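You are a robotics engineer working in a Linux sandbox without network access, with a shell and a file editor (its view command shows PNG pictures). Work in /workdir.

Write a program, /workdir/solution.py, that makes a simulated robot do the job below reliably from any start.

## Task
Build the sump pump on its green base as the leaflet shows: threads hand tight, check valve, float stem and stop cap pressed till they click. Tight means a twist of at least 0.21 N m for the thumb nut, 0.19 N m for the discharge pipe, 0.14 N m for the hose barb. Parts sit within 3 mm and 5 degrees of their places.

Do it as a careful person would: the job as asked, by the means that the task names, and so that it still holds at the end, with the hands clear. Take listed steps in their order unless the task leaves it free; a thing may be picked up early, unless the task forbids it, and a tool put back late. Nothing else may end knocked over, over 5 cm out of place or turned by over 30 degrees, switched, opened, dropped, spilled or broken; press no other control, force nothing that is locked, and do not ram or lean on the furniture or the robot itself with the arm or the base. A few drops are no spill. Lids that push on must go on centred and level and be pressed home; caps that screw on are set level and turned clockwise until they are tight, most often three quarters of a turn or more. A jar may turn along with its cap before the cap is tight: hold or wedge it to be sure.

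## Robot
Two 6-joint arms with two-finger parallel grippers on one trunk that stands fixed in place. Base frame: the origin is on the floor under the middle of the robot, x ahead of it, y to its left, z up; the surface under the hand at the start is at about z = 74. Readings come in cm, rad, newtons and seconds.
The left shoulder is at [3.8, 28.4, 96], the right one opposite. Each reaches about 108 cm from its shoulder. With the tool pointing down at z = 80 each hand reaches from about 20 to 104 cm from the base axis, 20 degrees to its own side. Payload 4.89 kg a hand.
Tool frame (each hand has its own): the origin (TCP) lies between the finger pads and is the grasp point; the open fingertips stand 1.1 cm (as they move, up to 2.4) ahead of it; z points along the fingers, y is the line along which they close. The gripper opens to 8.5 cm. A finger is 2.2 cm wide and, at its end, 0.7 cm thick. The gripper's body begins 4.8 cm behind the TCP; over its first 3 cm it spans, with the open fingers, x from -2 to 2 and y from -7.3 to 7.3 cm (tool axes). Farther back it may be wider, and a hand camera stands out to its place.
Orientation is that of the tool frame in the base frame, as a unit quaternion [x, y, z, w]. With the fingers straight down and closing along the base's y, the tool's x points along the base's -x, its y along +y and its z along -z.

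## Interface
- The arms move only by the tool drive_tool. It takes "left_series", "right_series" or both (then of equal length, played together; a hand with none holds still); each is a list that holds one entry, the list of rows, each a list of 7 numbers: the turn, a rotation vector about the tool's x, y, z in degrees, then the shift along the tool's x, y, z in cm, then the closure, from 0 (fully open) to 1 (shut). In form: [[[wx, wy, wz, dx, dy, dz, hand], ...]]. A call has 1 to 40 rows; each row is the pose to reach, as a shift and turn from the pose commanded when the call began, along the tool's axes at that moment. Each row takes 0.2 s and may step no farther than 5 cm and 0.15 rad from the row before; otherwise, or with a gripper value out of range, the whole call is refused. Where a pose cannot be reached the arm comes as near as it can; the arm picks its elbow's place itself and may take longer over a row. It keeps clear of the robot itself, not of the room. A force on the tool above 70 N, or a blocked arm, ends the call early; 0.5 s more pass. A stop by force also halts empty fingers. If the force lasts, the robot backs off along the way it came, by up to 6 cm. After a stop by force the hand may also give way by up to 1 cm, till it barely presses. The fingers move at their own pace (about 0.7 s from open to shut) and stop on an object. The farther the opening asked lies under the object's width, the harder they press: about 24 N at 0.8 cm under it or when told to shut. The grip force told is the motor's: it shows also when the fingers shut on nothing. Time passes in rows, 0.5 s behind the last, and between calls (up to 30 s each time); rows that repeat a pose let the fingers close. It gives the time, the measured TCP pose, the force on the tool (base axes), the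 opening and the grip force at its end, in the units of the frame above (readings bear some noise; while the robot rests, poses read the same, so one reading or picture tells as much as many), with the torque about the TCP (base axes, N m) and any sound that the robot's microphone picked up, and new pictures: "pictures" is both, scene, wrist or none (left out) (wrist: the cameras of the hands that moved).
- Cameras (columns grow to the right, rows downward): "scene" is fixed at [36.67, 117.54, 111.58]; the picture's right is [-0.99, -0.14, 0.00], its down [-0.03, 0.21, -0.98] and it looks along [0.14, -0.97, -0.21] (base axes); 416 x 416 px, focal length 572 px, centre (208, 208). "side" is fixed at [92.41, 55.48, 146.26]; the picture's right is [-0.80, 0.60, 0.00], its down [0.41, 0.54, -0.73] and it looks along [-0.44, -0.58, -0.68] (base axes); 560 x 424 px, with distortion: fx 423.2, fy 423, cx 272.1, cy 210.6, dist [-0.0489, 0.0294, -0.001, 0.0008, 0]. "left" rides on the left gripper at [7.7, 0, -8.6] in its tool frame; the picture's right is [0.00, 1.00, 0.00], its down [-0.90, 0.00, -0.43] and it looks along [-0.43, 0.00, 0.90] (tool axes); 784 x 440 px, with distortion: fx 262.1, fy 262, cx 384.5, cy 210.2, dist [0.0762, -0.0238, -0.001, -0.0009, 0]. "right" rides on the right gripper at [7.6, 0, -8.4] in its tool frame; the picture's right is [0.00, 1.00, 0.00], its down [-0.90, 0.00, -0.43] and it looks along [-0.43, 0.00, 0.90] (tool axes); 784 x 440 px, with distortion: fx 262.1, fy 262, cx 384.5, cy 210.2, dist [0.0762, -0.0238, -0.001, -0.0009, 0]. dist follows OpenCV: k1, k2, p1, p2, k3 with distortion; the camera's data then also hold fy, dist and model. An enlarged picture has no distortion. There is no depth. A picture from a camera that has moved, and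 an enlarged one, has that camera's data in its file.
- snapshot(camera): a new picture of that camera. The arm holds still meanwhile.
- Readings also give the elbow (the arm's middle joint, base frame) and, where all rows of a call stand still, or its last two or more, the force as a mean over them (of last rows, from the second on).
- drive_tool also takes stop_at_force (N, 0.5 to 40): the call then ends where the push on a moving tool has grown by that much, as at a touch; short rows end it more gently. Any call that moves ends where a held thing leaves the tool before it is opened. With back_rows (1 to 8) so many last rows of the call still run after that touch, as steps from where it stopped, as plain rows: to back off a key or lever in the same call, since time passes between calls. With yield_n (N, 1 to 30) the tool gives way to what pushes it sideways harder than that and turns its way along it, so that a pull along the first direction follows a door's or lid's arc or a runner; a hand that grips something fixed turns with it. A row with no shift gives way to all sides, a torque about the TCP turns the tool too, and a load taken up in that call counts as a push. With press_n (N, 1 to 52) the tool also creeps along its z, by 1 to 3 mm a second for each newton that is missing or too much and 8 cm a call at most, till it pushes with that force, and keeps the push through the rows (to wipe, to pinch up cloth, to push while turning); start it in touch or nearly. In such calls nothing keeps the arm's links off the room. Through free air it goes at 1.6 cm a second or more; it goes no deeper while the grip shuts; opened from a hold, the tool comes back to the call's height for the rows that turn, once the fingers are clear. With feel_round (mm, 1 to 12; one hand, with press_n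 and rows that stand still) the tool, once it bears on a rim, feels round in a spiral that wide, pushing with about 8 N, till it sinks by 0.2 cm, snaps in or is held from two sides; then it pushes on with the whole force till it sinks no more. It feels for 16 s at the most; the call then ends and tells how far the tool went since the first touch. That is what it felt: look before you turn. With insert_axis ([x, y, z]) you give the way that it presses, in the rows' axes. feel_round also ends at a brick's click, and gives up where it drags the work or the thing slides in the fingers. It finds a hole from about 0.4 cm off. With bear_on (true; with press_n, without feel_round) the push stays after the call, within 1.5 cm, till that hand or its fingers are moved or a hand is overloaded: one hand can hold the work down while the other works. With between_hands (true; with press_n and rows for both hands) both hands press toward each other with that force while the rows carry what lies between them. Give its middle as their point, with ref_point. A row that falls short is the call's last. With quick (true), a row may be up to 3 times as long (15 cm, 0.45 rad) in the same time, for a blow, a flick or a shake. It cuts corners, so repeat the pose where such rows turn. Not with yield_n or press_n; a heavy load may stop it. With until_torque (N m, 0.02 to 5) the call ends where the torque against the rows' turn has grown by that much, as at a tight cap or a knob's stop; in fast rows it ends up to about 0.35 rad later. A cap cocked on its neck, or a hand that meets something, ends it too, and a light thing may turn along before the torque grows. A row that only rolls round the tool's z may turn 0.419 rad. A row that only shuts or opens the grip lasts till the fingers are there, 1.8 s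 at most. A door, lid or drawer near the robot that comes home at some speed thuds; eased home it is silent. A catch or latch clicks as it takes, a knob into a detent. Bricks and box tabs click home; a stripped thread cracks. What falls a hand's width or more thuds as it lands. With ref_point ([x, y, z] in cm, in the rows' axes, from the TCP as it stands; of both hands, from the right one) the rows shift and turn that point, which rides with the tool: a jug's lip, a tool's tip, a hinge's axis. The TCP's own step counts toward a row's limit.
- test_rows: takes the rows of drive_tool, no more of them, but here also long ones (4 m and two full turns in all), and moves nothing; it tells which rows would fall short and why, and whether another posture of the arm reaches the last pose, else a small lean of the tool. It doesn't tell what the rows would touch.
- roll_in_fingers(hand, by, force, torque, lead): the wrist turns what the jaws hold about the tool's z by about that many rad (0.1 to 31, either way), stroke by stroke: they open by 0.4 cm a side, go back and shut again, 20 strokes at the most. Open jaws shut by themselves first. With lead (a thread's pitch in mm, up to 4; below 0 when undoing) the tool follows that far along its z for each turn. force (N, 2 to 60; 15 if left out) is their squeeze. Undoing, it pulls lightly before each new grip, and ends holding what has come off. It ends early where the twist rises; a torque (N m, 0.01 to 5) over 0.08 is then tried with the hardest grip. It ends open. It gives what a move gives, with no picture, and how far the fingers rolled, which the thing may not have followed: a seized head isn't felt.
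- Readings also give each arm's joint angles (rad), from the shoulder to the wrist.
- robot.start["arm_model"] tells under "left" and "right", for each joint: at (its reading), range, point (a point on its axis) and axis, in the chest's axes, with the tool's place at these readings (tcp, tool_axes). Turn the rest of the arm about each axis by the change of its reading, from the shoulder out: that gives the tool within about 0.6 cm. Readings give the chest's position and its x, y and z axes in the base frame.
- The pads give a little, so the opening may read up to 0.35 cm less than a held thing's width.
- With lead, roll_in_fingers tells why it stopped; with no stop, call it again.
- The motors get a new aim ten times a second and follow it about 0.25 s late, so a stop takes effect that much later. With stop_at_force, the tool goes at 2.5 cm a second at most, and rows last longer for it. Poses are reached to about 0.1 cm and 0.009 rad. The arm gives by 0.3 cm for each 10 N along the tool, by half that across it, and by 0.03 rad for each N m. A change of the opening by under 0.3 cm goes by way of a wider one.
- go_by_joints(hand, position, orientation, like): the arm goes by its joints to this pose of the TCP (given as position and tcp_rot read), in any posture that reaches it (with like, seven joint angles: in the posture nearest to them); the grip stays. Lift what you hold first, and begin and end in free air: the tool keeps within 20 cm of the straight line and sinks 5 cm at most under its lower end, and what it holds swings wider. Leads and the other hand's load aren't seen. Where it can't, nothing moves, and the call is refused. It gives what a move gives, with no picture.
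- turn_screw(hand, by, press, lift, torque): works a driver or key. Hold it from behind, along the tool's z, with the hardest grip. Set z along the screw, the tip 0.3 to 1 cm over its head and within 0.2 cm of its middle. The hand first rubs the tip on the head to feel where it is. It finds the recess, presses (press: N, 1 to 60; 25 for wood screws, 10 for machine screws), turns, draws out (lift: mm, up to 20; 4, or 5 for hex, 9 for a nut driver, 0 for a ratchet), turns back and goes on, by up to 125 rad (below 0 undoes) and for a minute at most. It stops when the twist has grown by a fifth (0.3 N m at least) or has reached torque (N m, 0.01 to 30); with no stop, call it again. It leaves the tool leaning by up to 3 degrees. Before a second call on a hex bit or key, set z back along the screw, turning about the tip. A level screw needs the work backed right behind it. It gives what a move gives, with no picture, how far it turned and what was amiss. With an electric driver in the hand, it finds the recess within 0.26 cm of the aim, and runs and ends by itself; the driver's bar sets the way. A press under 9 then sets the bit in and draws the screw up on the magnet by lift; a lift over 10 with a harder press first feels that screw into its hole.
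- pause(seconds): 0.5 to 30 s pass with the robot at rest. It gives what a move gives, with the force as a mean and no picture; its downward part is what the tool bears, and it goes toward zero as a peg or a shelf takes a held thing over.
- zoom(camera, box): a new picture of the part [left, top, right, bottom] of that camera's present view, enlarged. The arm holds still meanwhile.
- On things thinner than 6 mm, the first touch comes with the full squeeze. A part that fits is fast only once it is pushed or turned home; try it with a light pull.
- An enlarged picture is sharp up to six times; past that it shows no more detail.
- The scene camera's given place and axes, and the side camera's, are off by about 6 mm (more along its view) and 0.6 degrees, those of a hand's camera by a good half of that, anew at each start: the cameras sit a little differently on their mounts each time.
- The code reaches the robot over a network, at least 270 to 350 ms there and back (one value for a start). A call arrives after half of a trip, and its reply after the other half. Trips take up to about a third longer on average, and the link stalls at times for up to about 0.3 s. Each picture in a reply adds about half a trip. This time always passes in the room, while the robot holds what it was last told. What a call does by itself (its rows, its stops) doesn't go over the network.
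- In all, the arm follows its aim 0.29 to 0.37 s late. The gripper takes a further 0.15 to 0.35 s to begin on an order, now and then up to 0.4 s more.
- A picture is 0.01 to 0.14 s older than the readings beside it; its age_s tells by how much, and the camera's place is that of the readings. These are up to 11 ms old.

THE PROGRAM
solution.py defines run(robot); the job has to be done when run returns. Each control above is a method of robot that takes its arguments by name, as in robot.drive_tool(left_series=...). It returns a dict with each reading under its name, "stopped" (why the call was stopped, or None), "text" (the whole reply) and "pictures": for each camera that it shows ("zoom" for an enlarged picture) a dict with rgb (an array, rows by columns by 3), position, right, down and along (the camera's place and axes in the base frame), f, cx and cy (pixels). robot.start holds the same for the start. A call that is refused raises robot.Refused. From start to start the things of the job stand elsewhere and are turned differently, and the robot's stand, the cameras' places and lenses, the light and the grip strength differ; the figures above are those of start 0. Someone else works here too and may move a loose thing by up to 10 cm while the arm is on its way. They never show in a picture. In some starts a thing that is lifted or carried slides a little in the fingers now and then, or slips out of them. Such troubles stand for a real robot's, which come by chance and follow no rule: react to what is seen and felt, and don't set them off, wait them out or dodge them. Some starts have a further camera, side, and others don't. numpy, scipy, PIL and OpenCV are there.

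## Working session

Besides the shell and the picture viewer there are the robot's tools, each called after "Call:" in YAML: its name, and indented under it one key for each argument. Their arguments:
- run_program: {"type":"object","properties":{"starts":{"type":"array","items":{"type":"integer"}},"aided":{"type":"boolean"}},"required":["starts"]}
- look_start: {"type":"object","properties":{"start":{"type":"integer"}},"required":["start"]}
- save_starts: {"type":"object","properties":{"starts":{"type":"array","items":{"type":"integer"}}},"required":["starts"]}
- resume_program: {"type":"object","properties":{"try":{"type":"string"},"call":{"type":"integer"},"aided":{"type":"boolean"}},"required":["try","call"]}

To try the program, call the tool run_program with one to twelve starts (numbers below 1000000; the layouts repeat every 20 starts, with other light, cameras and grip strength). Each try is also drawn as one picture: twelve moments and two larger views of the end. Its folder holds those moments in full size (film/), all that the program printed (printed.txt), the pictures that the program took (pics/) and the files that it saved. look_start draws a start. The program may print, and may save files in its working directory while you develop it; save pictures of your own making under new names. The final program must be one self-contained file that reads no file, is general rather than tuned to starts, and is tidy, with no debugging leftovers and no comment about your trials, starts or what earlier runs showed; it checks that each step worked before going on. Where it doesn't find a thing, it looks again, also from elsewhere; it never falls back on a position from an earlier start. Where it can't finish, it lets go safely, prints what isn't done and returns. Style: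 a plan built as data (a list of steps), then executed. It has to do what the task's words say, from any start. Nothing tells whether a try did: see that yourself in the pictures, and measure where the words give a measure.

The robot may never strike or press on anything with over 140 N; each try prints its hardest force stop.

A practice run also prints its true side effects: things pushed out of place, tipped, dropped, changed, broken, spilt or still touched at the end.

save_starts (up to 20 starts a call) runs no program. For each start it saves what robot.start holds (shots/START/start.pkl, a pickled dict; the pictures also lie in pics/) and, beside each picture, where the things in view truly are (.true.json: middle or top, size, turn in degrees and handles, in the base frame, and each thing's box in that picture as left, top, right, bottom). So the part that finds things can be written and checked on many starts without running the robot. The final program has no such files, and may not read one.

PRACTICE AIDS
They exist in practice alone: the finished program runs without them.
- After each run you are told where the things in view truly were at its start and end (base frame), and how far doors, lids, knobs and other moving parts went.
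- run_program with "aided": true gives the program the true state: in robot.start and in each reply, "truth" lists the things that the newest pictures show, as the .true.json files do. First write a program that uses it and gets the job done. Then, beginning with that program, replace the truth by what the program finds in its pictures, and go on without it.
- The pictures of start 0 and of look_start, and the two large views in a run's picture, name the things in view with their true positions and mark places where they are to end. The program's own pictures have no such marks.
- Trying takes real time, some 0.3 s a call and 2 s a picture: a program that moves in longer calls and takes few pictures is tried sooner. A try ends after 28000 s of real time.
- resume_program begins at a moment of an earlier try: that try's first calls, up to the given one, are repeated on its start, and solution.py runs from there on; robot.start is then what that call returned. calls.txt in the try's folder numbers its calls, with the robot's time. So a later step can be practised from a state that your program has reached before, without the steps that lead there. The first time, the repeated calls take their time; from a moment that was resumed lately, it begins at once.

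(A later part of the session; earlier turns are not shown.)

Call:
run_program:
  starts: [28,31,32,33,44,45]

```text
start 28: the program ran to its end; ended at 1411 s after 550 calls; force stops 0; side effects: none; picture: runs/023_start28/film.png
truly, at the start (base frame, cm): thrust bush middle [49.5, 17.9, 74.4], turned -174.0 degrees; impeller middle [38.1, 16.4, 78.2], turned -89.0 degrees; inlet plate middle [51.9, 26.8, 75.3], turned 93.0 degrees; intake screen middle [39.5, 27.0, 75.4], turned -90.0 degrees; seal plate middle [66.1, 25.6, 75.4], turned 34.0 degrees; shaft seal middle [31.8, 12.0, 74.6], turned 105.0 degrees; pump motor middle [35.0, -17.6, 79.0], turned 139.0 degrees; pump yoke middle [38.0, 3.8, 74.5], turned 3.0 degrees; float spacer middle [68.4, -2.3, 75.5], turned 64.0 degrees; float middle [45.7, -18.2, 76.5], turned 9.0 degrees; thumb nut middle [45.0, -8.6, 74.7], turned -109.0 degrees; thumb nut middle [45.9, -2.3, 74.7], turned -89.0 degrees; discharge pipe middle [55.2, -19.4, 78.2], turned -174.0 degrees; check valve middle [47.9, -28.1, 77.0], turned -1.0 degrees; hose barb middle [69.5, 6.7, 76.5], turned -80.0 degrees; float stem middle [62.7, -18.6, 82.3], turned -84.0 degrees
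truly, at the end (base frame, cm): thrust bush middle [57.4, 0.5, 75.8], turned 172.0 degrees; impeller middle [57.5, 0.5, 80.4], turned -104.0 degrees; inlet plate middle [57.4, 0.5, 78.8], turned 63.0 degrees; intake screen middle [57.4, 0.5, 80.2], turned -151.0 degrees; seal plate middle [57.5, 0.4, 82.3], turned 3.0 degrees; shaft seal middle [57.5, 0.5, 82.9], turned 86.0 degrees; pump motor middle [57.6, 0.5, 87.3], turned -92.0 degrees; pump yoke middle [57.5, 0.5, 90.3], turned -90.0 degrees; float spacer middle [57.4, 10.3, 78.9], turned -91.0 degrees; float middle [57.5, 10.2, 82.9], turned 41.0 degrees; thumb nut middle [51.5, 0.5, 91.5], turned -79.0 degrees; thumb nut middle [63.5, 0.5, 91.5], turned -167.0 degrees; discharge pipe middle [57.5, -9.3, 81.7], turned -174.0 degrees; check valve middle [57.5, -9.3, 86.9], turned 27.0 degrees; hose barb middle [57.5, -9.3, 91.2], turned -97.0 degrees; float stem middle [57.5, 10.3, 82.9], turned -54.0 degrees
0.07, 76.53] F=[-0.08, 0.06, 0.16] M=[0.02, 0.04, -0.01] gap=2.37/40.4   (2.5s)
    err [ 0.02  0.02 -0.01] [ 0.32  0.04 -0.11]
[537] zoom v126 (1.4s)
    look stop cap 0.86 0.86 [ 0.01 -0.05  0.  ]
    held [-0.03 -0.02 -0.06]
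[538] t=1386.0 drive r 34  p=[57.49, 10.2, 94.83] F=[-0.4, 0.0, -0.5] M=[0.02, 0.04, -0.05] gap=2.37/40.4   (11.2s)
    err [-0.02 -0.12 -0.1 ] [ 0.2  -0.09  0.03]
[539] zoom v127 (1.5s)
    in hand [0.94 0.81] moved [-0.01  0.01  0.07  0.62]
    seat 0.5 76 [-0.01 -0.03  0.  ]
[540] t=1388.8 drive r 5  p=[57.49, 10.13, 93.46] F=[-0.1, 0.9, 0.2] M=[0.02, 0.01, 0.03] gap=2.37/40.2   (3.0s)
    err [-0.05 -0.13  0.04] [ 0.2  -0.09  0.03]
[541] t=1390.3 drive r 2  p=[57.46, 10.22, 93.33] F=[0.3, -1.2, -0.7] M=[0.03, 0.0, -0.01] gap=2.37/39.5   (1.3s)
    err [-0.08 -0.04 -0.09] [ 0.2  -0.09  0.03]
[542] t=1391.8 drive r 2  p=[57.55, 10.26, 93.36] F=[0.3, 0.4, 0.1] M=[0.02, -0.04, 0.02] gap=2.37/39.3   (1.3s)
    err [ 0.01 -0.   -0.06] [-0.21 -0.17  0.03]
    over [ 0.02 -0.01  1.54]
[543] t=1394.0 drive r 9 {'stop_at_force': 8} p=[57.55, 10.32, 92.69] F=[-0.3, -0.4, 0.6] M=[-0.02, -0.02, -0.01] gap=2.37/40.3 STOP stopped in row 7 (right hand): force; ROW'  (5.0s)
    err [0.01 0.06 1.17] [-0.31 -0.13  0.03]
    lowered [0.02 0.04 0.87]
[544] t=1396.7 drive r 8 {'press_n': 20, 'insert_axis': [-0.005463957221775569, -0.002297914287460874, 0.9999824322263895]} p=[57.56, 10.25, 91.75] F=[-2.95, -4.65, 12.95] M=[-0.14, 0.21, 0.05] gap=2.37/39.8  ['heard: snap'] (11.3s)
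    err [ 0.01 -0.07 -0.94] [-0.21 -0.17 -0.  ]
    pressed [ 0.03 -0.02 -0.07]
[545] t=1399.3 drive r 2  p=[57.56, 10.23, 91.75] F=[-0.26, -0.15, 0.09] M=[0.0, 0.01, 0.01] gap=3.23/0.1   (9.2s)
    err [ 0.   -0.02  0.  ] [-0.31 -0.13 -0.  ]
[546] t=1401.2 drive r 4  p=[57.53, 10.32, 92.32] F=[0.5, -0.8, 0.4] M=[0.02, 0.01, -0.02] gap=3.23/0.1   (1.4s)
    err [-0.03  0.07 -0.93] [-0.31 -0.13 -0.  ]
[547] t=1402.9 drive r 3  p=[57.61, 10.26, 93.22] F=[-1.1, 0.0, 0.1] M=[-0.01, 0.02, -0.02] gap=3.23/0.1   (0.9s)
    err [ 0.05  0.01 -0.03] [ 0.2  -0.09 -0.  ]
[548] t=1404.5 drive r 3  p=[57.52, 10.18, 96.46] F=[-0.3, 0.2, -0.4] M=[-0.04, -0.02, 0.03] gap=3.23/0.0   (0.9s)
    err [-0.04 -0.07 -0.11] [ 0.18  0.17 -0.  ]
[549] zoom v128 (1.2s)
    inspect 0.9 [-0.1   0.04  0.11] 0.17
== end after call 549, real 2567
[550] t=1410.4 drive r 19  p=[44.65, -51.88, 110.08] F=[0.0, -0.3, 0.0] M=[0.01, 0.02, 0.03] gap=3.23/0.2   (3.6s)
    err [ 0.03 -0.03  0.15] [-0.11 -0.11  0.  ]

start 31: the program ran to its end; ended at 1226 s after 508 calls; force stops 0; side effects: none; picture: runs/023_start31/film.png
truly, at the start (base frame, cm): thrust bush middle [71.8, 1.5, 74.4], turned -67.0 degrees; impeller middle [36.5, 14.5, 78.2], turned -97.0 degrees; inlet plate middle [52.8, 27.1, 75.3], turned -97.0 degrees; intake screen middle [38.1, 27.0, 75.4], turned -74.0 degrees; seal plate middle [66.7, 21.1, 75.4], turned 175.0 degrees; shaft seal middle [46.5, 13.8, 74.6], turned 80.0 degrees; pump motor middle [36.2, -14.4, 79.0], turned -93.0 degrees; pump yoke middle [37.8, 1.0, 74.5], turned 3.0 degrees; float spacer middle [46.1, -27.4, 75.5], turned -165.0 degrees; float middle [34.0, -24.5, 76.5], turned -177.0 degrees; thumb nut middle [44.8, -12.6, 74.7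], turned 153.0 degrees; thumb nut middle [50.4, -18.4, 74.7], turned -73.0 degrees; discharge pipe middle [53.2, -32.2, 78.2], turned -67.0 degrees; check valve middle [57.6, -21.2, 77.0], turned 163.0 degrees; hose barb middle [69.8, -6.0, 76.5], turned 82.0 degrees; float stem middle [72.0, -19.8, 82.3], turned -86.0 degrees
truly, at the end (base frame, cm): thrust bush middle [57.5, 0.4, 75.8], turned -67.0 degrees; impeller middle [57.5, 0.5, 80.4], turned -112.0 degrees; inlet plate middle [57.4, 0.5, 78.8], turned -121.0 degrees; intake screen middle [57.5, 0.5, 80.2], turned -11.0 degrees; seal plate middle [57.5, 0.5, 82.3], turned 146.0 degrees; shaft seal middle [57.5, 0.5, 82.9], turned 67.0 degrees; pump motor middle [57.5, 0.4, 87.3], turned -90.0 degrees; pump yoke middle [57.5, 0.5, 90.3], turned -90.0 degrees; float spacer middle [57.5, 10.2, 78.9], turned -119.0 degrees; float middle [57.5, 10.2, 82.9], turned -146.0 degrees; thumb nut middle [51.5, 0.5, 91.5], turned -176.0 degrees; thumb nut middle [63.5, 0.5, 91.5], turned -146.0 degrees; discharge pipe middle [57.5, -9.3, 81.7], turned -36.0 degrees; check valve middle [57.5, -9.3, 86.9], turned 177.0 degrees; hose barb middle [57.5, -9.3, 91.2], turned 82.0 degrees; float stem middle [57.5, 10.3, 82.9], turned -56.0 degrees
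6.92] F=[0.5, -0.6, 0.3] M=[0.02, 0.02, 0.02] gap=3.7/0.1   (3.2s)
    err [ 0.07  0.03 -0.  ] [-0.14  0.18  0.17]
[495] t=1192.9 drive r 2 {'stop_at_force': 5} p=[72.5, -27.64, 76.73] F=[-0.5, -0.4, 0.7] M=[-0.01, 0.04, 0.0] gap=3.7/0.1   (1.6s)
    err [0.08 0.03 0.06] [-0.14  0.18  0.17]
[496] t=1194.9 drive r 2  p=[72.5, -27.64, 76.73] F=[-0.02, 0.02, 0.21] M=[0.0, 0.02, -0.03] gap=2.36/43.7   (2.6s)
    err [0.08 0.03 0.06] [-0.14  0.18  0.17]
[497] zoom v113 (1.9s)
    look stop cap 0.89 0.89 [ 0.09 -0.02  0.  ]
    held [ 0.01 -0.04  0.03]
[498] t=1204.2 drive r 36  p=[57.5, 10.19, 95.03] F=[-0.4, 0.4, -0.2] M=[0.02, -0.01, 0.01] gap=2.36/43.9   (15.0s)
    err [-0.06 -0.07 -0.1 ] [-0.03 -0.01  0.03]
[499] zoom v114 (2.2s)
    in hand [0.96 0.87] moved [0.01 0.   0.02 0.4 ]
    seat 0.71 76 [-0.01  0.05  0.  ]
[500] t=1207.0 drive r 5  p=[57.53, 10.3, 93.57] F=[-0.3, -0.3, 0.7] M=[0.04, 0.01, 0.0] gap=2.36/43.5   (3.6s)
    err [-0.02 -0.02 -0.02] [-0.03 -0.01  0.03]
    over [-0.02 -0.02  1.58]
[501] t=1209.9 drive r 9 {'stop_at_force': 8} p=[57.46, 10.38, 92.07] F=[-0.1, 1.1, 1.9] M=[0.01, -0.01, -0.04] gap=2.36/44.1 STOP stopped in row 9 (right hand): force; ROW'  (13.8s)
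    err [-0.09  0.06  0.38] [-0.03 -0.01  0.03]
    lowered [-0.09  0.05  0.08]
[502] t=1212.5 drive r 8 {'press_n': 20, 'insert_axis': [-0.004763347165620098, -0.003515616723843589, 0.9999824753278586]} p=[57.48, 10.43, 91.96] F=[-2.37, -0.8, 16.15] M=[-0.04, 0.07, 0.04] gap=2.36/43.9  ['heard: snap'] (15.7s)
    err [ 0.02  0.05 -0.11] [ 0.18 -0.31  0.  ]
    pressed [-0.05  0.11 -0.03]
[503] t=1214.9 drive r 2  p=[57.47, 10.43, 91.96] F=[-0.06, 0.14, 0.24] M=[0.0, 0.01, 0.05] gap=3.16/0.1   (7.7s)
    err [-0.01 -0.    0.  ] [ 0.18 -0.31 -0.  ]
[504] t=1216.7 drive r 4  p=[57.51, 10.29, 92.53] F=[0.3, 0.0, -0.5] M=[-0.01, 0.0, -0.03] gap=3.16/0.1   (2.0s)
    err [ 0.03 -0.14 -0.93] [ 0.18 -0.31 -0.  ]
[505] t=1218.3 drive r 3  p=[57.49, 10.48, 93.4] F=[-0.2, 0.5, -0.3] M=[-0.01, -0.03, 0.01] gap=3.16/0.0   (1.8s)
    err [ 0.01  0.05 -0.06] [-0.09  0.48 -0.  ]
[506] t=1220.0 drive r 3  p=[57.49, 10.49, 96.7] F=[-0.3, 0.0, 0.0] M=[-0.01, -0.02, 0.01] gap=3.16/0.1   (1.8s)
    err [ 0.01  0.06 -0.08] [-0.    0.41 -0.  ]
[507] zoom v115 (1.5s)
    inspect 0.88 [-0.05  0.01 -0.01] 0.65
== end after call 507, real 2317
[508] t=1225.4 drive r 19  p=[44.36, -51.89, 109.92] F=[0.4, 0.4, 0.3] M=[-0.01, 0.0, -0.01] gap=3.16/0.1   (4.0s)
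    err [-0.09  0.04 -0.07] [-0.11 -0.46  0.19]

start 32: the program ran to its end; ended at 1602 s after 673 calls; force stops 0; side effects: none; picture: runs/023_start32/film.png
truly, at the start (base frame, cm): thrust bush middle [60.9, 16.5, 74.4], turned -60.0 degrees; impeller middle [45.4, 16.3, 78.2], turned 86.0 degrees; inlet plate middle [61.4, 26.2, 75.3], turned -98.0 degrees; intake screen middle [48.0, 26.5, 75.4], turned -87.0 degrees; seal plate middle [76.6, 29.9, 75.4], turned 60.0 degrees; shaft seal middle [52.2, 13.8, 74.6], turned 167.0 degrees; pump motor middle [52.1, -17.4, 79.0], turned -29.0 degrees; pump yoke middle [45.8, 1.2, 74.5], turned 8.0 degrees; float spacer middle [80.0, -8.5, 75.5], turned -147.0 degrees; float middle [53.0, -28.0, 76.5], turned 3.0 degrees; thumb nut middle [53.5, 6.7, 74.7], turned 135.0 degrees; thumb nut middle [54.0, -3.0, 74.7], turned -81.0 degrees; discharge pipe middle [70.0, -23.2, 78.2], turned -117.0 degrees; check valve middle [63.0, -22.5, 77.0], turned -173.0 degrees; hose barb middle [43.1, -30.8, 76.5], turned 14.0 degrees; float stem middle [78.6, -23.2, 82.3], turned -67.0 degrees
truly, at the end (base frame, cm): thrust bush middle [67.5, 0.5, 75.8], turned -30.0 degrees; impeller middle [67.5, 0.5, 80.4], turned 71.0 degrees; inlet plate middle [67.5, 0.5, 78.8], turned -121.0 degrees; intake screen middle [67.5, 0.5, 80.2], turned -132.0 degrees; seal plate middle [67.5, 0.5, 82.3], turned 45.0 degrees; shaft seal middle [67.5, 0.5, 82.9], turned 163.0 degrees; pump motor middle [67.5, 0.5, 87.3], turned -88.0 degrees; pump yoke middle [67.4, 0.6, 90.3], turned -90.0 degrees; float spacer middle [67.5, 10.2, 78.9], turned -133.0 degrees; float middle [67.4, 10.2, 82.9], turned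 33.0 degrees; thumb nut middle [73.5, 0.5, 91.5], turned -23.0 degrees; thumb nut middle [61.5, 0.5, 91.5], turned -95.0 degrees; discharge pipe middle [67.5, -9.3, 81.7], turned -117.0 degrees; check valve middle [67.5, -9.3, 86.9], turned -160.0 degrees; hose barb middle [67.5, -9.3, 91.2], turned 53.0 degrees; float stem middle [67.5, 10.3, 82.9], turned -40.0 degrees
] [ 0.14 -0.08  0.25]
[659] zoom v152 (1.3s)
    look stop cap 0.88 0.89 [0.06 0.02 0.  ]
    held [ 0.02 -0.03 -0.  ]
[660] t=1576.8 drive r 23  p=[67.48, 10.3, 94.99] F=[-0.7, -1.0, -0.3] M=[-0.01, 0.04, 0.01] gap=2.37/29.8   (7.4s)
    err [-0.    0.06 -0.14] [ 0.16 -0.16  0.19]
[661] zoom v153 (1.4s)
    in hand [1.03 0.85] moved [ 0.02 -0.01 -0.    0.48]
    seat 0.87 78 [0.05 0.02 0.  ]
[662] t=1579.6 drive r 5  p=[67.64, 10.42, 93.46] F=[0.2, -0.2, 0.0] M=[0.03, 0.02, -0.01] gap=2.37/30.3   (2.5s)
    err [ 0.11  0.1  -0.16] [ 0.1  -0.31  0.19]
[663] t=1581.0 drive r 2  p=[67.5, 10.28, 93.69] F=[0.4, -0.8, -0.1] M=[0.01, -0.01, 0.04] gap=2.37/29.6   (1.4s)
    err [-0.03 -0.04  0.07] [-0.21  0.43 -0.32]
[664] t=1582.3 drive r 2  p=[67.48, 10.28, 93.67] F=[-0.4, -0.6, -0.4] M=[-0.01, 0.02, -0.01] gap=2.37/29.8   (1.3s)
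    err [-0.05 -0.04  0.05] [-0.12  0.22 -0.32]
[665] t=1583.7 drive r 2  p=[67.46, 10.26, 93.65] F=[-0.5, 0.0, -0.6] M=[-0.03, -0.01, -0.01] gap=2.37/30.1   (1.3s)
    err [-0.07 -0.06  0.03] [ 0.06 -0.2   0.19]
    over [-0.06 -0.06  1.63]
[666] t=1586.5 drive r 9 {'stop_at_force': 8} p=[67.54, 10.35, 92.05] F=[-0.3, 0.8, 4.6] M=[0.0, -0.02, 0.05] gap=2.37/29.9   (5.7s)
    err [0.01 0.03 0.33] [ 0.1  -0.31  0.19]
    lowered [0.02 0.04 0.03]
[667] t=1589.0 drive r 8 {'press_n': 20, 'insert_axis': [0.0012381783136071513, -0.002102254526234861, 0.999997023715756]} p=[67.6, 10.34, 91.93] F=[-0.55, -0.13, 17.53] M=[-0.05, 0.04, -0.05] gap=2.37/29.9  ['heard: snap'] (8.8s)
    err [0.07 0.02 0.21] [ 0.34 -0.58  0.19]
    pressed [ 0.1   0.04 -0.09]
[668] t=1591.2 drive r 2  p=[67.59, 10.35, 91.93] F=[0.06, 0.04, 0.16] M=[0.01, 0.01, 0.0] gap=3.16/0.2   (5.2s)
    err [-0.01  0.01  0.  ] [ 0.34 -0.58 -0.15]
[669] t=1592.9 drive r 4  p=[67.56, 10.39, 92.35] F=[-0.3, -0.4, -0.2] M=[0.02, 0.01, 0.03] gap=3.16/0.1   (1.2s)
    err [-0.04  0.05 -1.08] [ 0.08  0.05 -0.04]
[670] t=1594.7 drive r 4  p=[67.51, 10.3, 93.38] F=[-0.8, 0.5, 0.6] M=[-0.04, -0.04, 0.0] gap=3.16/0.1   (1.1s)
    err [-0.09 -0.04 -0.05] [ 0.08  0.05 -0.04]
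[671] t=1596.2 drive r 3  p=[67.57, 10.18, 96.65] F=[-0.6, 1.0, 0.7] M=[0.02, 0.04, 0.02] gap=3.16/0.1   (0.9s)
    err [-0.03 -0.16 -0.1 ] [ 0.08  0.05 -0.04]
[672] zoom v154 (1.2s)
    inspect 0.85 [-0.03  0.04  0.03] 0.2
== end after call 672, real 2890
[673] t=1601.8 drive r 19  p=[44.71, -52.06, 110.08] F=[-0.7, -0.5, -0.3] M=[0.01, -0.07, 0.02] gap=3.16/0.1   (2.9s)
    err [-0.12 -0.04  0.02] [-0.11 -0.46  0.12]

start 33: the program ran to its end; ended at 1869 s after 745 calls; force stops 0; side effects: sp spacer is still touched; picture: runs/023_start33/film.png
truly, at the start (base frame, cm): thrust bush middle [49.6, 5.6, 74.4], turned 27.0 degrees; impeller middle [41.2, 10.6, 78.2], turned -81.0 degrees; inlet plate middle [57.5, 21.0, 75.3], turned -90.0 degrees; intake screen middle [42.8, 21.2, 75.4], turned 8.0 degrees; seal plate middle [71.0, 19.6, 75.4], turned -94.0 degrees; shaft seal middle [77.1, -16.7, 74.6], turned 73.0 degrees; pump motor middle [42.9, -19.7, 79.0], turned 7.0 degrees; pump yoke middle [40.7, -5.7, 74.5], turned 0.0 degrees; float spacer middle [71.2, -24.5, 75.5], turned 161.0 degrees; float middle [39.0, -30.4, 76.5], turned -35.0 degrees; thumb nut middle [51.1, -15.6, 74.7], turned 89.0 degrees; thumb nut middle [47.4, -3.7, 74.7], turned -62.0 degrees; discharge pipe middle [56.8, -24.9, 78.2], turned -175.0 degrees; check valve middle [51.4, -33.6, 77.0], turned -68.0 degrees; hose barb middle [64.9, -24.2, 76.5], turned 63.0 degrees; float stem middle [69.6, -32.6, 82.3], turned -86.0 degrees
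truly, at the end (base frame, cm): thrust bush middle [62.5, -4.5, 75.8], turned 12.0 degrees; impeller middle [62.5, -4.5, 80.4], turned -107.0 degrees; inlet plate middle [62.5, -4.5, 78.8], turned -120.0 degrees; intake screen middle [62.5, -4.5, 80.2], turned -37.0 degrees; seal plate middle [62.6, -4.5, 82.3], turned -128.0 degrees; shaft seal middle [62.6, -4.5, 82.9], turned 58.0 degrees; pump motor middle [62.5, -4.6, 87.3], turned -89.0 degrees; pump yoke middle [62.5, -4.5, 90.3], turned -90.0 degrees; float spacer middle [62.5, 5.2, 83.9], turned 178.0 degrees; float middle [39.0, -30.4, 76.5], turned -35.0 degrees; thumb nut middle [56.5, -4.5, 91.5], turned 107.0 degrees; thumb nut middle [68.5, -4.6, 91.5], turned 21.0 degrees; discharge pipe middle [62.4, -14.3, 81.7], turned -174.0 degrees; check valve middle [62.4, -14.3, 86.9], turned -38.0 degrees; hose barb middle [62.5, -14.3, 91.2], turned 78.0 degrees; float stem middle [62.5, 5.3, 82.9], turned -41.0 degrees
   (2.1s)
    err [ 0.01 -0.01 -0.1 ] [-0.    0.16 -0.09]
[732] zoom v176 (1.3s)
    look float spacer 0.75 0.75 [ 0.04 -0.05  0.  ]
[733] t=1831.5 drive r 9 {'stop_at_force': 5} p=[71.16, -25.45, 78.21] F=[0.4, -0.7, 0.4] M=[-0.03, 0.02, 0.01] gap=3.46/0.0   (2.4s)
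    err [-0.07  0.02 -0.28] [-0.    0.16 -0.09]
[734] t=1832.9 drive r 2 {'stop_at_force': 5} p=[71.31, -25.49, 78.25] F=[0.4, 0.4, 0.0] M=[0.0, 0.02, 0.02] gap=3.46/0.2   (1.1s)
    err [ 0.08 -0.02  0.01] [-0.    0.16 -0.09]
[735] t=1835.0 drive r 2  p=[71.3, -25.49, 78.25] F=[0.02, -0.18, -0.11] M=[-0.01, 0.01, -0.02] gap=2.2/37.8   (2.0s)
    err [ 0.07 -0.02  0.01] [-0.    0.16 -0.09]
[736] zoom v177 (1.6s)
    look float spacer 0.44 0.79 [ 0.08 -0.05  0.  ]
    held [-0.01  0.03  0.04]
[737] t=1845.9 drive r 40  p=[56.61, 6.61, 94.51] F=[-0.2, 0.4, 0.7] M=[0.03, 0.01, -0.03] gap=2.2/37.7   (12.4s)
    err [ 0.15  0.03 -0.06] [-0.16 -0.02  0.1 ]
[738] t=1848.1 drive r 6  p=[62.53, 5.41, 96.61] F=[-0.3, 0.2, 0.9] M=[-0.01, -0.02, 0.0] gap=2.2/38.0   (3.0s)
    err [ 0.08  0.11 -0.04] [-0.06  0.27  0.16]
[739] zoom v178 (1.5s)
    in hand [0.9 0.8] moved [ 0.18 -0.01 -0.11  1.54]
    seat 0.83 151 [-0.25  0.41  0.  ]
[740] t=1851.0 drive r 5  p=[62.24, 5.79, 95.18] F=[-0.2, -0.2, 0.2] M=[-0.03, 0.03, -0.03] gap=2.2/38.3   (2.8s)
    err [ 0.03  0.04 -0.  ] [-0.06  0.27  0.16]
    over [ 0.01  0.04 13.5 ]
[741] t=1853.1 drive r 38 {'stop_at_force': 8} p=[62.21, 5.77, 94.69] F=[-0.2, -0.3, 1.0] M=[-0.02, 0.0, 0.0] gap=2.2/37.2 STOP stopped in row 6 (right hand): force; ROW'  (4.7s)
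    err [-0.    0.02  8.51] [-0.06  0.27  0.16]
    lowered [-0.02  0.02 13.01]
[742] t=1867.1 drive r 3 {'press_n': 12, 'insert_axis': [0.00023749341018409743, 0.005231289377213076, 0.9999862885101635], 'feel_round': 3} p=[62.54, 5.19, 86.67] F=[-0.07, 0.09, 3.59] M=[-0.01, 0.01, 0.01] gap=2.2/38.0  ['the right tool went since the first touch: [0.33, -0.56, -8.0]'] (49.2s)
    err [ 0.33 -0.58 -8.02] [-0.58 -0.62  0.  ]
    felt [ 0.38 -0.6   4.99]
[743] zoom v179 (2.8s)
    in hand [1.04 0.9 ] moved [ 0.12 -0.   -0.12  0.2 ]
Trouble with the float spacer: the float spacer does not go into its place
FAILED Traceback (most recent call last):
  File "solution.py", line 1843, in run
    if not job.perform(PLAN[k]) and PLAN[k].entry: raise Trouble('step failed')
                                                   ^^^^^^^^^^^^^^^^^^^^^^^^^^^^
<run_path>.Trouble: step failed

[744] zoom v180 (3.6s)
[745] zoom v181 (2.6s)

start 44: the program ran to its end; ended at 1326 s after 558 calls; force stops 0; side effects: none; picture: runs/023_start44/film.png
truly, at the start (base frame, cm): thrust bush middle [49.7, 11.3, 74.4], turned -108.0 degrees; impeller middle [42.1, 19.3, 78.2], turned -97.0 degrees; inlet plate middle [58.7, 31.5, 75.3], turned -89.0 degrees; intake screen middle [45.1, 31.9, 75.4], turned -97.0 degrees; seal plate middle [72.5, 31.5, 75.4], turned 171.0 degrees; shaft seal middle [75.3, -5.3, 74.6], turned 179.0 degrees; pump motor middle [42.4, -8.5, 79.0], turned 88.0 degrees; pump yoke middle [42.0, 5.5, 74.5], turned 0.0 degrees; float spacer middle [63.2, -11.4, 75.5], turned 74.0 degrees; float middle [43.5, -27.1, 76.5], turned 163.0 degrees; thumb nut middle [49.8, 4.4, 74.7], turned -31.0 degrees; thumb nut middle [40.7, -19.1, 74.7],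 turned 93.0 degrees; discharge pipe middle [75.0, 15.5, 78.2], turned 27.0 degrees; check valve middle [56.1, -16.9, 77.0], turned -139.0 degrees; hose barb middle [68.9, -14.6, 76.5], turned 41.0 degrees; float stem middle [77.8, -22.1, 82.3], turned -101.0 degrees
truly, at the end (base frame, cm): thrust bush middle [62.5, 5.5, 75.8], turned -109.0 degrees; impeller middle [62.5, 5.5, 80.4], turned -112.0 degrees; inlet plate middle [62.5, 5.5, 78.8], turned -119.0 degrees; intake screen middle [62.5, 5.6, 80.2], turned -156.0 degrees; seal plate middle [62.4, 5.6, 82.3], turned 143.0 degrees; shaft seal middle [62.5, 5.5, 82.9], turned -157.0 degrees; pump motor middle [62.5, 5.5, 87.3], turned -91.0 degrees; pump yoke middle [62.4, 5.6, 90.3], turned 90.0 degrees; float spacer middle [62.5, 15.3, 78.9], turned 59.0 degrees; float middle [62.6, 15.3, 82.9], turned -165.0 degrees; thumb nut middle [56.5, 5.5, 91.5], turned -31.0 degrees; thumb nut middle [68.5, 5.5, 91.5], turned -149.0 degrees; discharge pipe middle [62.5, -4.3, 81.7], turned 0.0 degrees; check valve middle [62.5, -4.3, 86.9], turned -124.0 degrees; hose barb middle [62.5, -4.3, 91.2], turned 60.0 degrees; float stem middle [62.5, 15.3, 82.9], turned -70.0 degrees
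03  0.11] [-0.    0.34  0.17]
[544] t=1290.9 drive r 2  p=[57.8, -23.7, 76.72] F=[-0.04, -0.15, 0.17] M=[0.02, 0.02, 0.04] gap=2.38/21.0   (2.5s)
    err [-0.01  0.03  0.11] [-0.    0.34  0.05]
[545] zoom v121 (1.3s)
    look stop cap 0.83 0.86 [0.03 0.07 0.  ]
    held [-0.06  0.02  0.1 ]
[546] t=1301.3 drive r 40  p=[59.56, 15.96, 95.17] F=[-0.2, 0.0, -0.4] M=[0.01, 0.03, 0.03] gap=2.38/21.1   (18.8s)
    err [0.05 0.03 0.05] [-0.2   0.35  0.01]
[547] t=1302.8 drive r 3  p=[62.42, 15.31, 95.03] F=[0.3, -0.1, 0.7] M=[-0.01, -0.03, -0.02] gap=2.38/21.7   (2.0s)
    err [-0.08  0.03 -0.09] [-0.28  0.17  0.04]
[548] zoom v122 (1.4s)
    in hand [0.89 0.82] moved [-0.01 -0.01  0.05  0.39]
    seat 0.84 76 [-0.03  0.    0.  ]
[549] t=1305.6 drive r 5  p=[62.37, 15.35, 93.57] F=[0.0, -0.1, -0.4] M=[0.0, 0.0, 0.0] gap=2.38/20.2   (2.2s)
    err [-0.13  0.09 -0.04] [-0.28  0.17  0.04]
[550] t=1307.0 drive r 2  p=[62.5, 15.3, 93.66] F=[-0.7, -0.1, 0.1] M=[-0.01, -0.03, -0.01] gap=2.38/20.8   (2.1s)
    err [0.   0.04 0.05] [-0.28  0.17  0.04]
    over [-0.01  0.02  1.65]
[551] t=1309.8 drive r 9 {'stop_at_force': 8} p=[62.59, 15.37, 92.06] F=[-0.7, -0.5, 5.3] M=[-0.03, 0.02, 0.0] gap=2.38/20.4   (8.7s)
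    err [0.09 0.11 0.35] [-0.25  0.06  0.04]
    lowered [0.09 0.09 0.05]
[552] t=1312.4 drive r 8 {'press_n': 20, 'insert_axis': [-0.006174579600055662, 0.0005000087840277853, 0.9999808120949006]} p=[62.62, 15.36, 91.52] F=[-0.22, -2.93, 15.4] M=[-0.11, 0.03, -0.03] gap=2.38/20.7  ['heard: snap'] (10.0s)
    err [ 0.12  0.1  -0.19] [ 0.28 -0.15 -0.07]
    pressed [ 0.13  0.11 -0.49]
[553] t=1314.6 drive r 2  p=[62.62, 15.34, 91.51] F=[-0.08, -0.41, 0.17] M=[0.03, -0.01, 0.02] gap=3.17/0.0   (5.1s)
    err [ 0.   -0.02 -0.01] [ 0.28 -0.15 -0.  ]
[554] t=1316.4 drive r 4  p=[62.48, 15.37, 91.96] F=[0.4, 1.1, 0.5] M=[0.0, -0.03, 0.0] gap=3.17/0.2   (1.0s)
    err [-0.14  0.01 -1.06] [ 0.28 -0.15 -0.  ]
[555] t=1318.2 drive r 4  p=[62.65, 15.38, 93.04] F=[0.0, 0.3, -0.1] M=[-0.05, 0.04, 0.02] gap=3.17/0.0   (1.0s)
    err [0.03 0.02 0.02] [-0.06  0.23 -0.  ]
[556] t=1319.7 drive r 3  p=[62.68, 15.4, 96.36] F=[0.1, -0.3, -0.3] M=[-0.01, 0.02, 0.01] gap=3.17/0.1   (1.2s)
    err [0.06 0.04 0.02] [-0.06  0.23 -0.  ]
[557] zoom v123 (1.1s)
    inspect 0.88 [ 0.01 -0.    0.12] 0.43
== end after call 557, real 2511
[558] t=1325.5 drive r 20  p=[44.62, -52.03, 110.05] F=[0.4, -0.2, -0.4] M=[0.0, 0.0, 0.02] gap=3.17/0.1   (4.7s)
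    err [ 0.01 -0.13  0.11] [-0.    0.34  0.17]

start 45: the program ran to its end; ended at 2015 s after 714 calls; force stops 0; side effects: none; picture: runs/023_start45/film.png
truly, at the start (base frame, cm): thrust bush middle [53.2, 21.0, 74.4], turned -164.0 degrees; impeller middle [37.5, 16.5, 78.2], turned 98.0 degrees; inlet plate middle [56.1, 32.0, 75.3], turned -104.0 degrees; intake screen middle [36.5, 31.9, 75.4], turned -90.0 degrees; seal plate middle [71.2, 27.7, 75.4], turned -90.0 degrees; shaft seal middle [69.4, -0.4, 74.6], turned -126.0 degrees; pump motor middle [37.1, -13.4, 79.0], turned 83.0 degrees; pump yoke middle [38.5, 1.7, 74.5], turned -23.0 degrees; float spacer middle [67.2, -13.0, 75.5], turned 10.0 degrees; float middle [36.1, -27.3, 76.5], turned 149.0 degrees; thumb nut middle [47.2, 6.0, 74.7], turned 102.0 degrees; thumb nut middle [69.0, -7.8, 74.7], turned -21.0 degrees; discharge pipe middle [51.0, -22.2, 78.2], turned -105.0 degrees; check valve middle [55.5, -14.6, 77.0], turned -91.0 degrees; hose barb middle [47.8, -11.1, 76.5], turned -159.0 degrees; float stem middle [63.8, -22.1, 82.3], turned -88.0 degrees
truly, at the end (base frame, cm): thrust bush middle [57.5, 5.5, 75.8], turned -180.0 degrees; impeller middle [57.5, 5.5, 80.4], turned 83.0 degrees; inlet plate middle [57.5, 5.5, 78.8], turned -134.0 degrees; intake screen middle [57.5, 5.5, 80.2], turned -28.0 degrees; seal plate middle [57.5, 5.5, 82.3], turned -121.0 degrees; shaft seal middle [57.5, 5.5, 82.9], turned -140.0 degrees; pump motor middle [57.6, 5.5, 87.3], turned -89.0 degrees; pump yoke middle [57.5, 5.5, 90.3], turned -90.0 degrees; float spacer middle [57.5, 15.3, 78.9], turned 47.0 degrees; float middle [57.6, 15.3, 82.9],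 turned 173.0 degrees; thumb nut middle [51.5, 5.5, 91.5], turned 173.0 degrees; thumb nut middle [63.5, 5.5, 91.5], turned -115.0 degrees; discharge pipe middle [57.5, -4.3, 81.7], turned -90.0 degrees; check valve middle [57.5, -4.3, 86.9], turned -47.0 degrees; hose barb middle [57.5, -4.3, 91.2], turned -145.0 degrees; float stem middle [57.5, 15.3, 82.9], turned -57.0 degrees
2 -0.16]
[698] zoom v197 (1.4s)
[699] t=1973.5 drive l 19  p=[31.44, 22.77, 96.82] F=[0.0, 0.0, -0.1] M=[0.01, 0.02, -0.02] gap=8.52/0.0   (3.7s)
    err [ 0.04  0.03 -0.  ] [-0.27 -0.18  0.2 ]
[700] zoom v198 (1.4s)
    stray 0.08 0.23 -0.32 12.48
    stray 0.16 0.24 -0.0 10.85
    stray 0.18 0.28 0.0 44.6
    stray 0.19 0.3 -0.0 73.86
    examined float [28.77 20.36 76.49] 0.19 [16.15 19.9   6.55] 73.86
[701] t=1984.9 drive l 5  p=[28.25, 31.83, 96.8] F=[0.9, -0.8, -0.2] M=[-0.05, 0.01, 0.0] gap=8.52/0.1   (6.8s)
    err [ 0.04 -0.04 -0.03] [-0.2  -0.26 -0.11]
[702] zoom v199 (1.4s)
[703] t=1988.1 drive l 19  p=[26.84, 30.99, 96.75] F=[0.0, 0.4, 0.0] M=[0.0, 0.01, 0.02] gap=8.52/0.0   (2.3s)
    err [ 3.81  2.18 -0.06] [  0.32  -0.17 -85.8 ]
[704] t=1989.3 drive l 13  p=[26.84, 30.98, 96.76] F=[0.3, -0.1, 0.0] M=[0.01, 0.01, -0.01] gap=8.52/0.1   (1.1s)
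    err [ 3.81  2.17 -0.05] [  0.34  -0.19 -85.97]
[705] zoom v200 (1.4s)
[706] t=1991.6 drive l 24  p=[26.82, 30.95, 96.88] F=[0.1, 0.1, 0.3] M=[0.02, -0.01, -0.01] gap=8.52/0.1   (2.2s)
    err [-1.17  4.16  0.05] [   0.01    0.33 -168.  ]
[707] t=1992.8 drive l 6  p=[26.82, 30.95, 96.88] F=[0.3, -0.3, 0.0] M=[0.01, 0.0, -0.01] gap=8.52/0.0   (0.9s)
    err [-1.43  5.07  0.06] [ -0.24  -0.3  155.25]
[708] t=1994.1 drive l 23  p=[26.82, 30.95, 96.88] F=[0.0, -0.3, 0.2] M=[0.01, 0.0, 0.0] gap=8.52/0.0   (2.3s)
    err [-1.17  4.17  0.05] [   0.12    0.32 -168.18]
[709] t=1995.3 drive l 6  p=[26.82, 30.95, 96.88] F=[-0.3, -0.6, 0.6] M=[0.01, 0.01, -0.01] gap=8.52/0.1   (1.2s)
    err [-1.43  5.07  0.06] [ -0.24  -0.3  155.25]
[710] zoom v201 (1.4s)
    stray 0.14 0.22 -0.0 0.0
    stray 0.17 0.26 -0.0 87.86
    stray 0.15 0.23 -0.0 81.36
    stray 0.16 0.24 -0.0 69.47
    examined float [26.47 28.74 76.49] 0.17 [18.94 30.68  5.02] 87.86
[711] t=2011.1 drive l 12  p=[61.54, 32.46, 109.8] F=[-0.5, 0.1, 0.2] M=[-0.01, -0.03, 0.04] gap=8.52/0.1   (10.2s)
    err [ 0.04  0.04 -0.2 ] [-0.08  0.24  0.08]
[712] zoom v202 (1.4s)
    spots [(0.4, [36.0, 47.0, 75.0]), (0.37, [94.0, 15.0, 75.0]), (0.19, [58.0, 15.0, 76.0]), (0.18, [37.0, 40.0, 75.0])]
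Trouble with the float: the float is not to be seen
FAILED Traceback (most recent call last):
  File "solution.py", line 1843, in run
    if not job.perform(PLAN[k]) and PLAN[k].entry: raise Trouble('step failed')
                                                   ^^^^^^^^^^^^^^^^^^^^^^^^^^^^
<run_path>.Trouble: step failed

[713] zoom v203 (2.7s)
[714] zoom v204 (1.3s)
```

```bash
cd /workdir; for s in 28 31 32 33 44 45; do echo "== $s"; grep -nE "^Trouble|tight (True|False)|^== step|examined" runs/023_start$s/printed.txt | awk '/== step/{st=$3; next} {print "  step",st,$0}' | cut -c1-200; done
```

```text
== 28
  step 5 319:Trouble with the shaft seal: the shaft seal slipped out of the fingers
  step 5 346:    examined shaft seal [33.95  4.62 74.58] 0.7 [34.02  4.65  0.56] 0.0
  step 5 356:Trouble with the shaft seal: the shaft seal was not where it had been
  step 5 379:    examined shaft seal [32.57 -0.68 74.58] 0.6 [32.63 -0.65  0.59] 0.0
  step 9 651:    tight False
  step 10 758:    tight True
  step 11 814:    tight True
  step 12 940:    tight True
  step 14 1053:    tight False
  step 15 1104:    tight True
== 31
  step 9 454:Trouble with the thumb nut: the thumb nut was not where it had been
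  step 9 480:    examined thumb nut [40.89 -9.91 74.88] 0.67 [ 40.72 -10.01   0.72] 0.0
  step 9 558:    tight False
  step 10 656:    tight True
  step 11 732:    tight True
  step 12 865:    tight True
  step 14 973:    tight False
  step 15 1018:    tight True
== 32
  step 9 548:    tight False
  step 10 579:Trouble with the thumb nut: the thumb nut slipped out of the fingers
  step 10 606:    examined thumb nut [53.64  7.93 74.96] 0.77 [53.59  7.87  0.74] 0.0
  step 10 722:    tight True
  step 11 792:    tight True
  step 12 914:    tight True
  step 14 991:Trouble with the hose barb: the hose barb slipped out of the fingers
  step 14 1016:    examined hose barb [ 61.05 -15.11  76.5 ] 0.64 [ 61.05 -15.07   2.54] 0.0
  step 14 1072:    tight False
  step 15 1125:    tight True
  step 17 1217:Trouble with the float spacer: the float spacer does not go into its place
  step 17 1266:Trouble with the float spacer: the float spacer does not go into its place
  step 17 1319:Trouble with the float spacer: the float spacer does not go into its place
  step 17 1370:Trouble with the float spacer: the float spacer does not go into its place
  step 17 1421:Trouble with the float spacer: the float spacer does not go into its place
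== 33
  step 1 140:Trouble with the impeller: the impeller slipped out of the fingers
  step 1 166:    examined impeller [42.32  9.88 78.24] 0.73 [42.35  9.89  4.29] 0.0
  step 9 539:Trouble with the thumb nut: the thumb nut slipped out of the fingers
  step 9 563:    examined thumb nut [48.87 -7.91 74.96] 0.68 [48.86 -7.76  0.74] 180.0
  step 9 639:    tight False
  step 10 703:    examined thumb nut [ 42.29 -18.15  74.97] 0.62 [ 42.51 -18.27   1.58] 89.28
  step 10 821:    tight True
  step 11 895:    tight True
  step 12 1016:    tight True
  step 14 1134:    tight False
  step 15 1179:    tight True
  step 17 1271:Trouble with the float spacer: the float spacer does not go into its place
  step 17 1322:Trouble with the float spacer: the float spacer does not go into its place
  step 17 1375:Trouble with the float spacer: the float spacer does not go into its place
  step 17 1426:Trouble with the float spacer: the float spacer does not go into its place
  step 17 1479:Trouble with the float spacer: the float spacer does not go into its place
  step 17 1532:Trouble with the float spacer: the float spacer does not go into its place
  step 17 1585:Trouble with the float spacer: the float spacer does not go into its place
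  step 17 1640:Trouble with the float spacer: the float spacer does not go into its place
  step 17 1697:Trouble with the float spacer: the float spacer does not go into its place
  step 17 1752:Trouble with the float spacer: the float spacer does not go into its place
== 44
  step 5 313:Trouble with the shaft seal: the shaft seal was not where it had been
  step 5 339:    examined shaft seal [74.42  4.09 74.54] 0.68 [74.45  4.01  0.62] 0.0
  step 9 642:    tight False
  step 10 770:    tight True
  step 11 836:    tight True
  step 12 958:    tight True
  step 14 1068:    tight False
  step 15 1121:    tight True
== 45
  step 6 361:Trouble with the pump motor: the pump motor slipped out of the fingers
  step 6 390:    examined pump motor [ 36.94 -14.02  78.99] 0.75 [ 36.94 -13.98   5.02] 0.0
  step 9 631:    tight False
  step 10 734:    tight True
  step 11 802:    tight True
  step 12 924:    tight True
  step 14 1036:    tight False
  step 15 1083:    tight True
  step 18 1247:Trouble with the float: the float does not sit in its place
  step 18 1290:    examined float [56.64 13.05 76.49] 0.16 [57.76 14.66  2.16] 0.0
  step 18 1319:    examined float [36.49 46.67 74.85] 0.23 [22.56 45.89  5.31] 84.56
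  step 18 1358:    examined float [63.34 15.45 74.86] 0.26 [57.05 14.96  8.07] 78.59
  step 18 1379:    examined float [27.57  2.47 76.49] 0.23 [21.95 -7.71  8.83] 68.17
  step 18 1393:    examined float [19.67 -3.64 76.49] 0.16 [18.11  9.37 10.44] 74.74
  step 18 1421:    examined float [21.91 32.61 76.49] 0.18 [21.01 31.65  2.11] 0.0
  step 18 1435:    examined float [37.03 40.41 74.99] 0.22 [23.71 40.6   5.92] 76.34
  step 18 1460:    examined float [ 25.12 -18.17  76.49] 0.13 [ 13.1  -18.13   6.34] 70.79
  step 18 1474:    examined float [ 28.41 -13.61  76.49] 0.16 [ 15.83 -13.48   6.72] 46.56
  step 18 1488:    examined float [ 28.58 -20.34  76.49] 0.16 [ 16.47 -20.91   6.86] 6.62
  step 18 1489:Trouble with the float: the float is not to be seen
  step 18 1513:    examined float [ 28.37 -10.65  76.49] 0.18 [ 14.4  -11.66   9.29] 52.56
  step 18 1527:    examined float [ 25.23 -15.1   76.49] 0.12 [ 13.42 -16.11   7.07] 41.96
  step 18 1545:    examined float [ 28.49 -20.44  76.49] 0.16 [ 35.79 -35.19   8.44] 85.7
  step 18 1565:    examined float [28.39 -2.03 76.49] 0.09 [26.55 -9.33  2.5 ] 7.95
  step 18 1579:    examined float [25.56 -7.14 76.49] 0.12 [13.63 -6.69  6.96] 7.39
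  step 18 1623:    examined float [63.56 15.42 74.86] 0.26 [57.01 14.89  8.04] 72.12
  step 18 1656:    examined float [58.61 14.77 76.49] 0.25 [57.55 14.6   9.88] 52.28
  step 18 1698:    examined float [54.29 14.47 74.96] 0.28 [57.74 14.6  10.12] 50.14
  step 18 1717:    examined float [37.21 46.72 74.97] 0.23 [23.43 46.95  6.99] 13.76
  step 18 1731:    examined float [28.77 20.36 76.49] 0.19 [16.15 19.9   6.55] 73.86
  step 18 1753:    examined float [26.47 28.74 76.49] 0.17 [18.94 30.68  5.02] 87.86
  step 18 1758:Trouble with the float: the float is not to be seen
```

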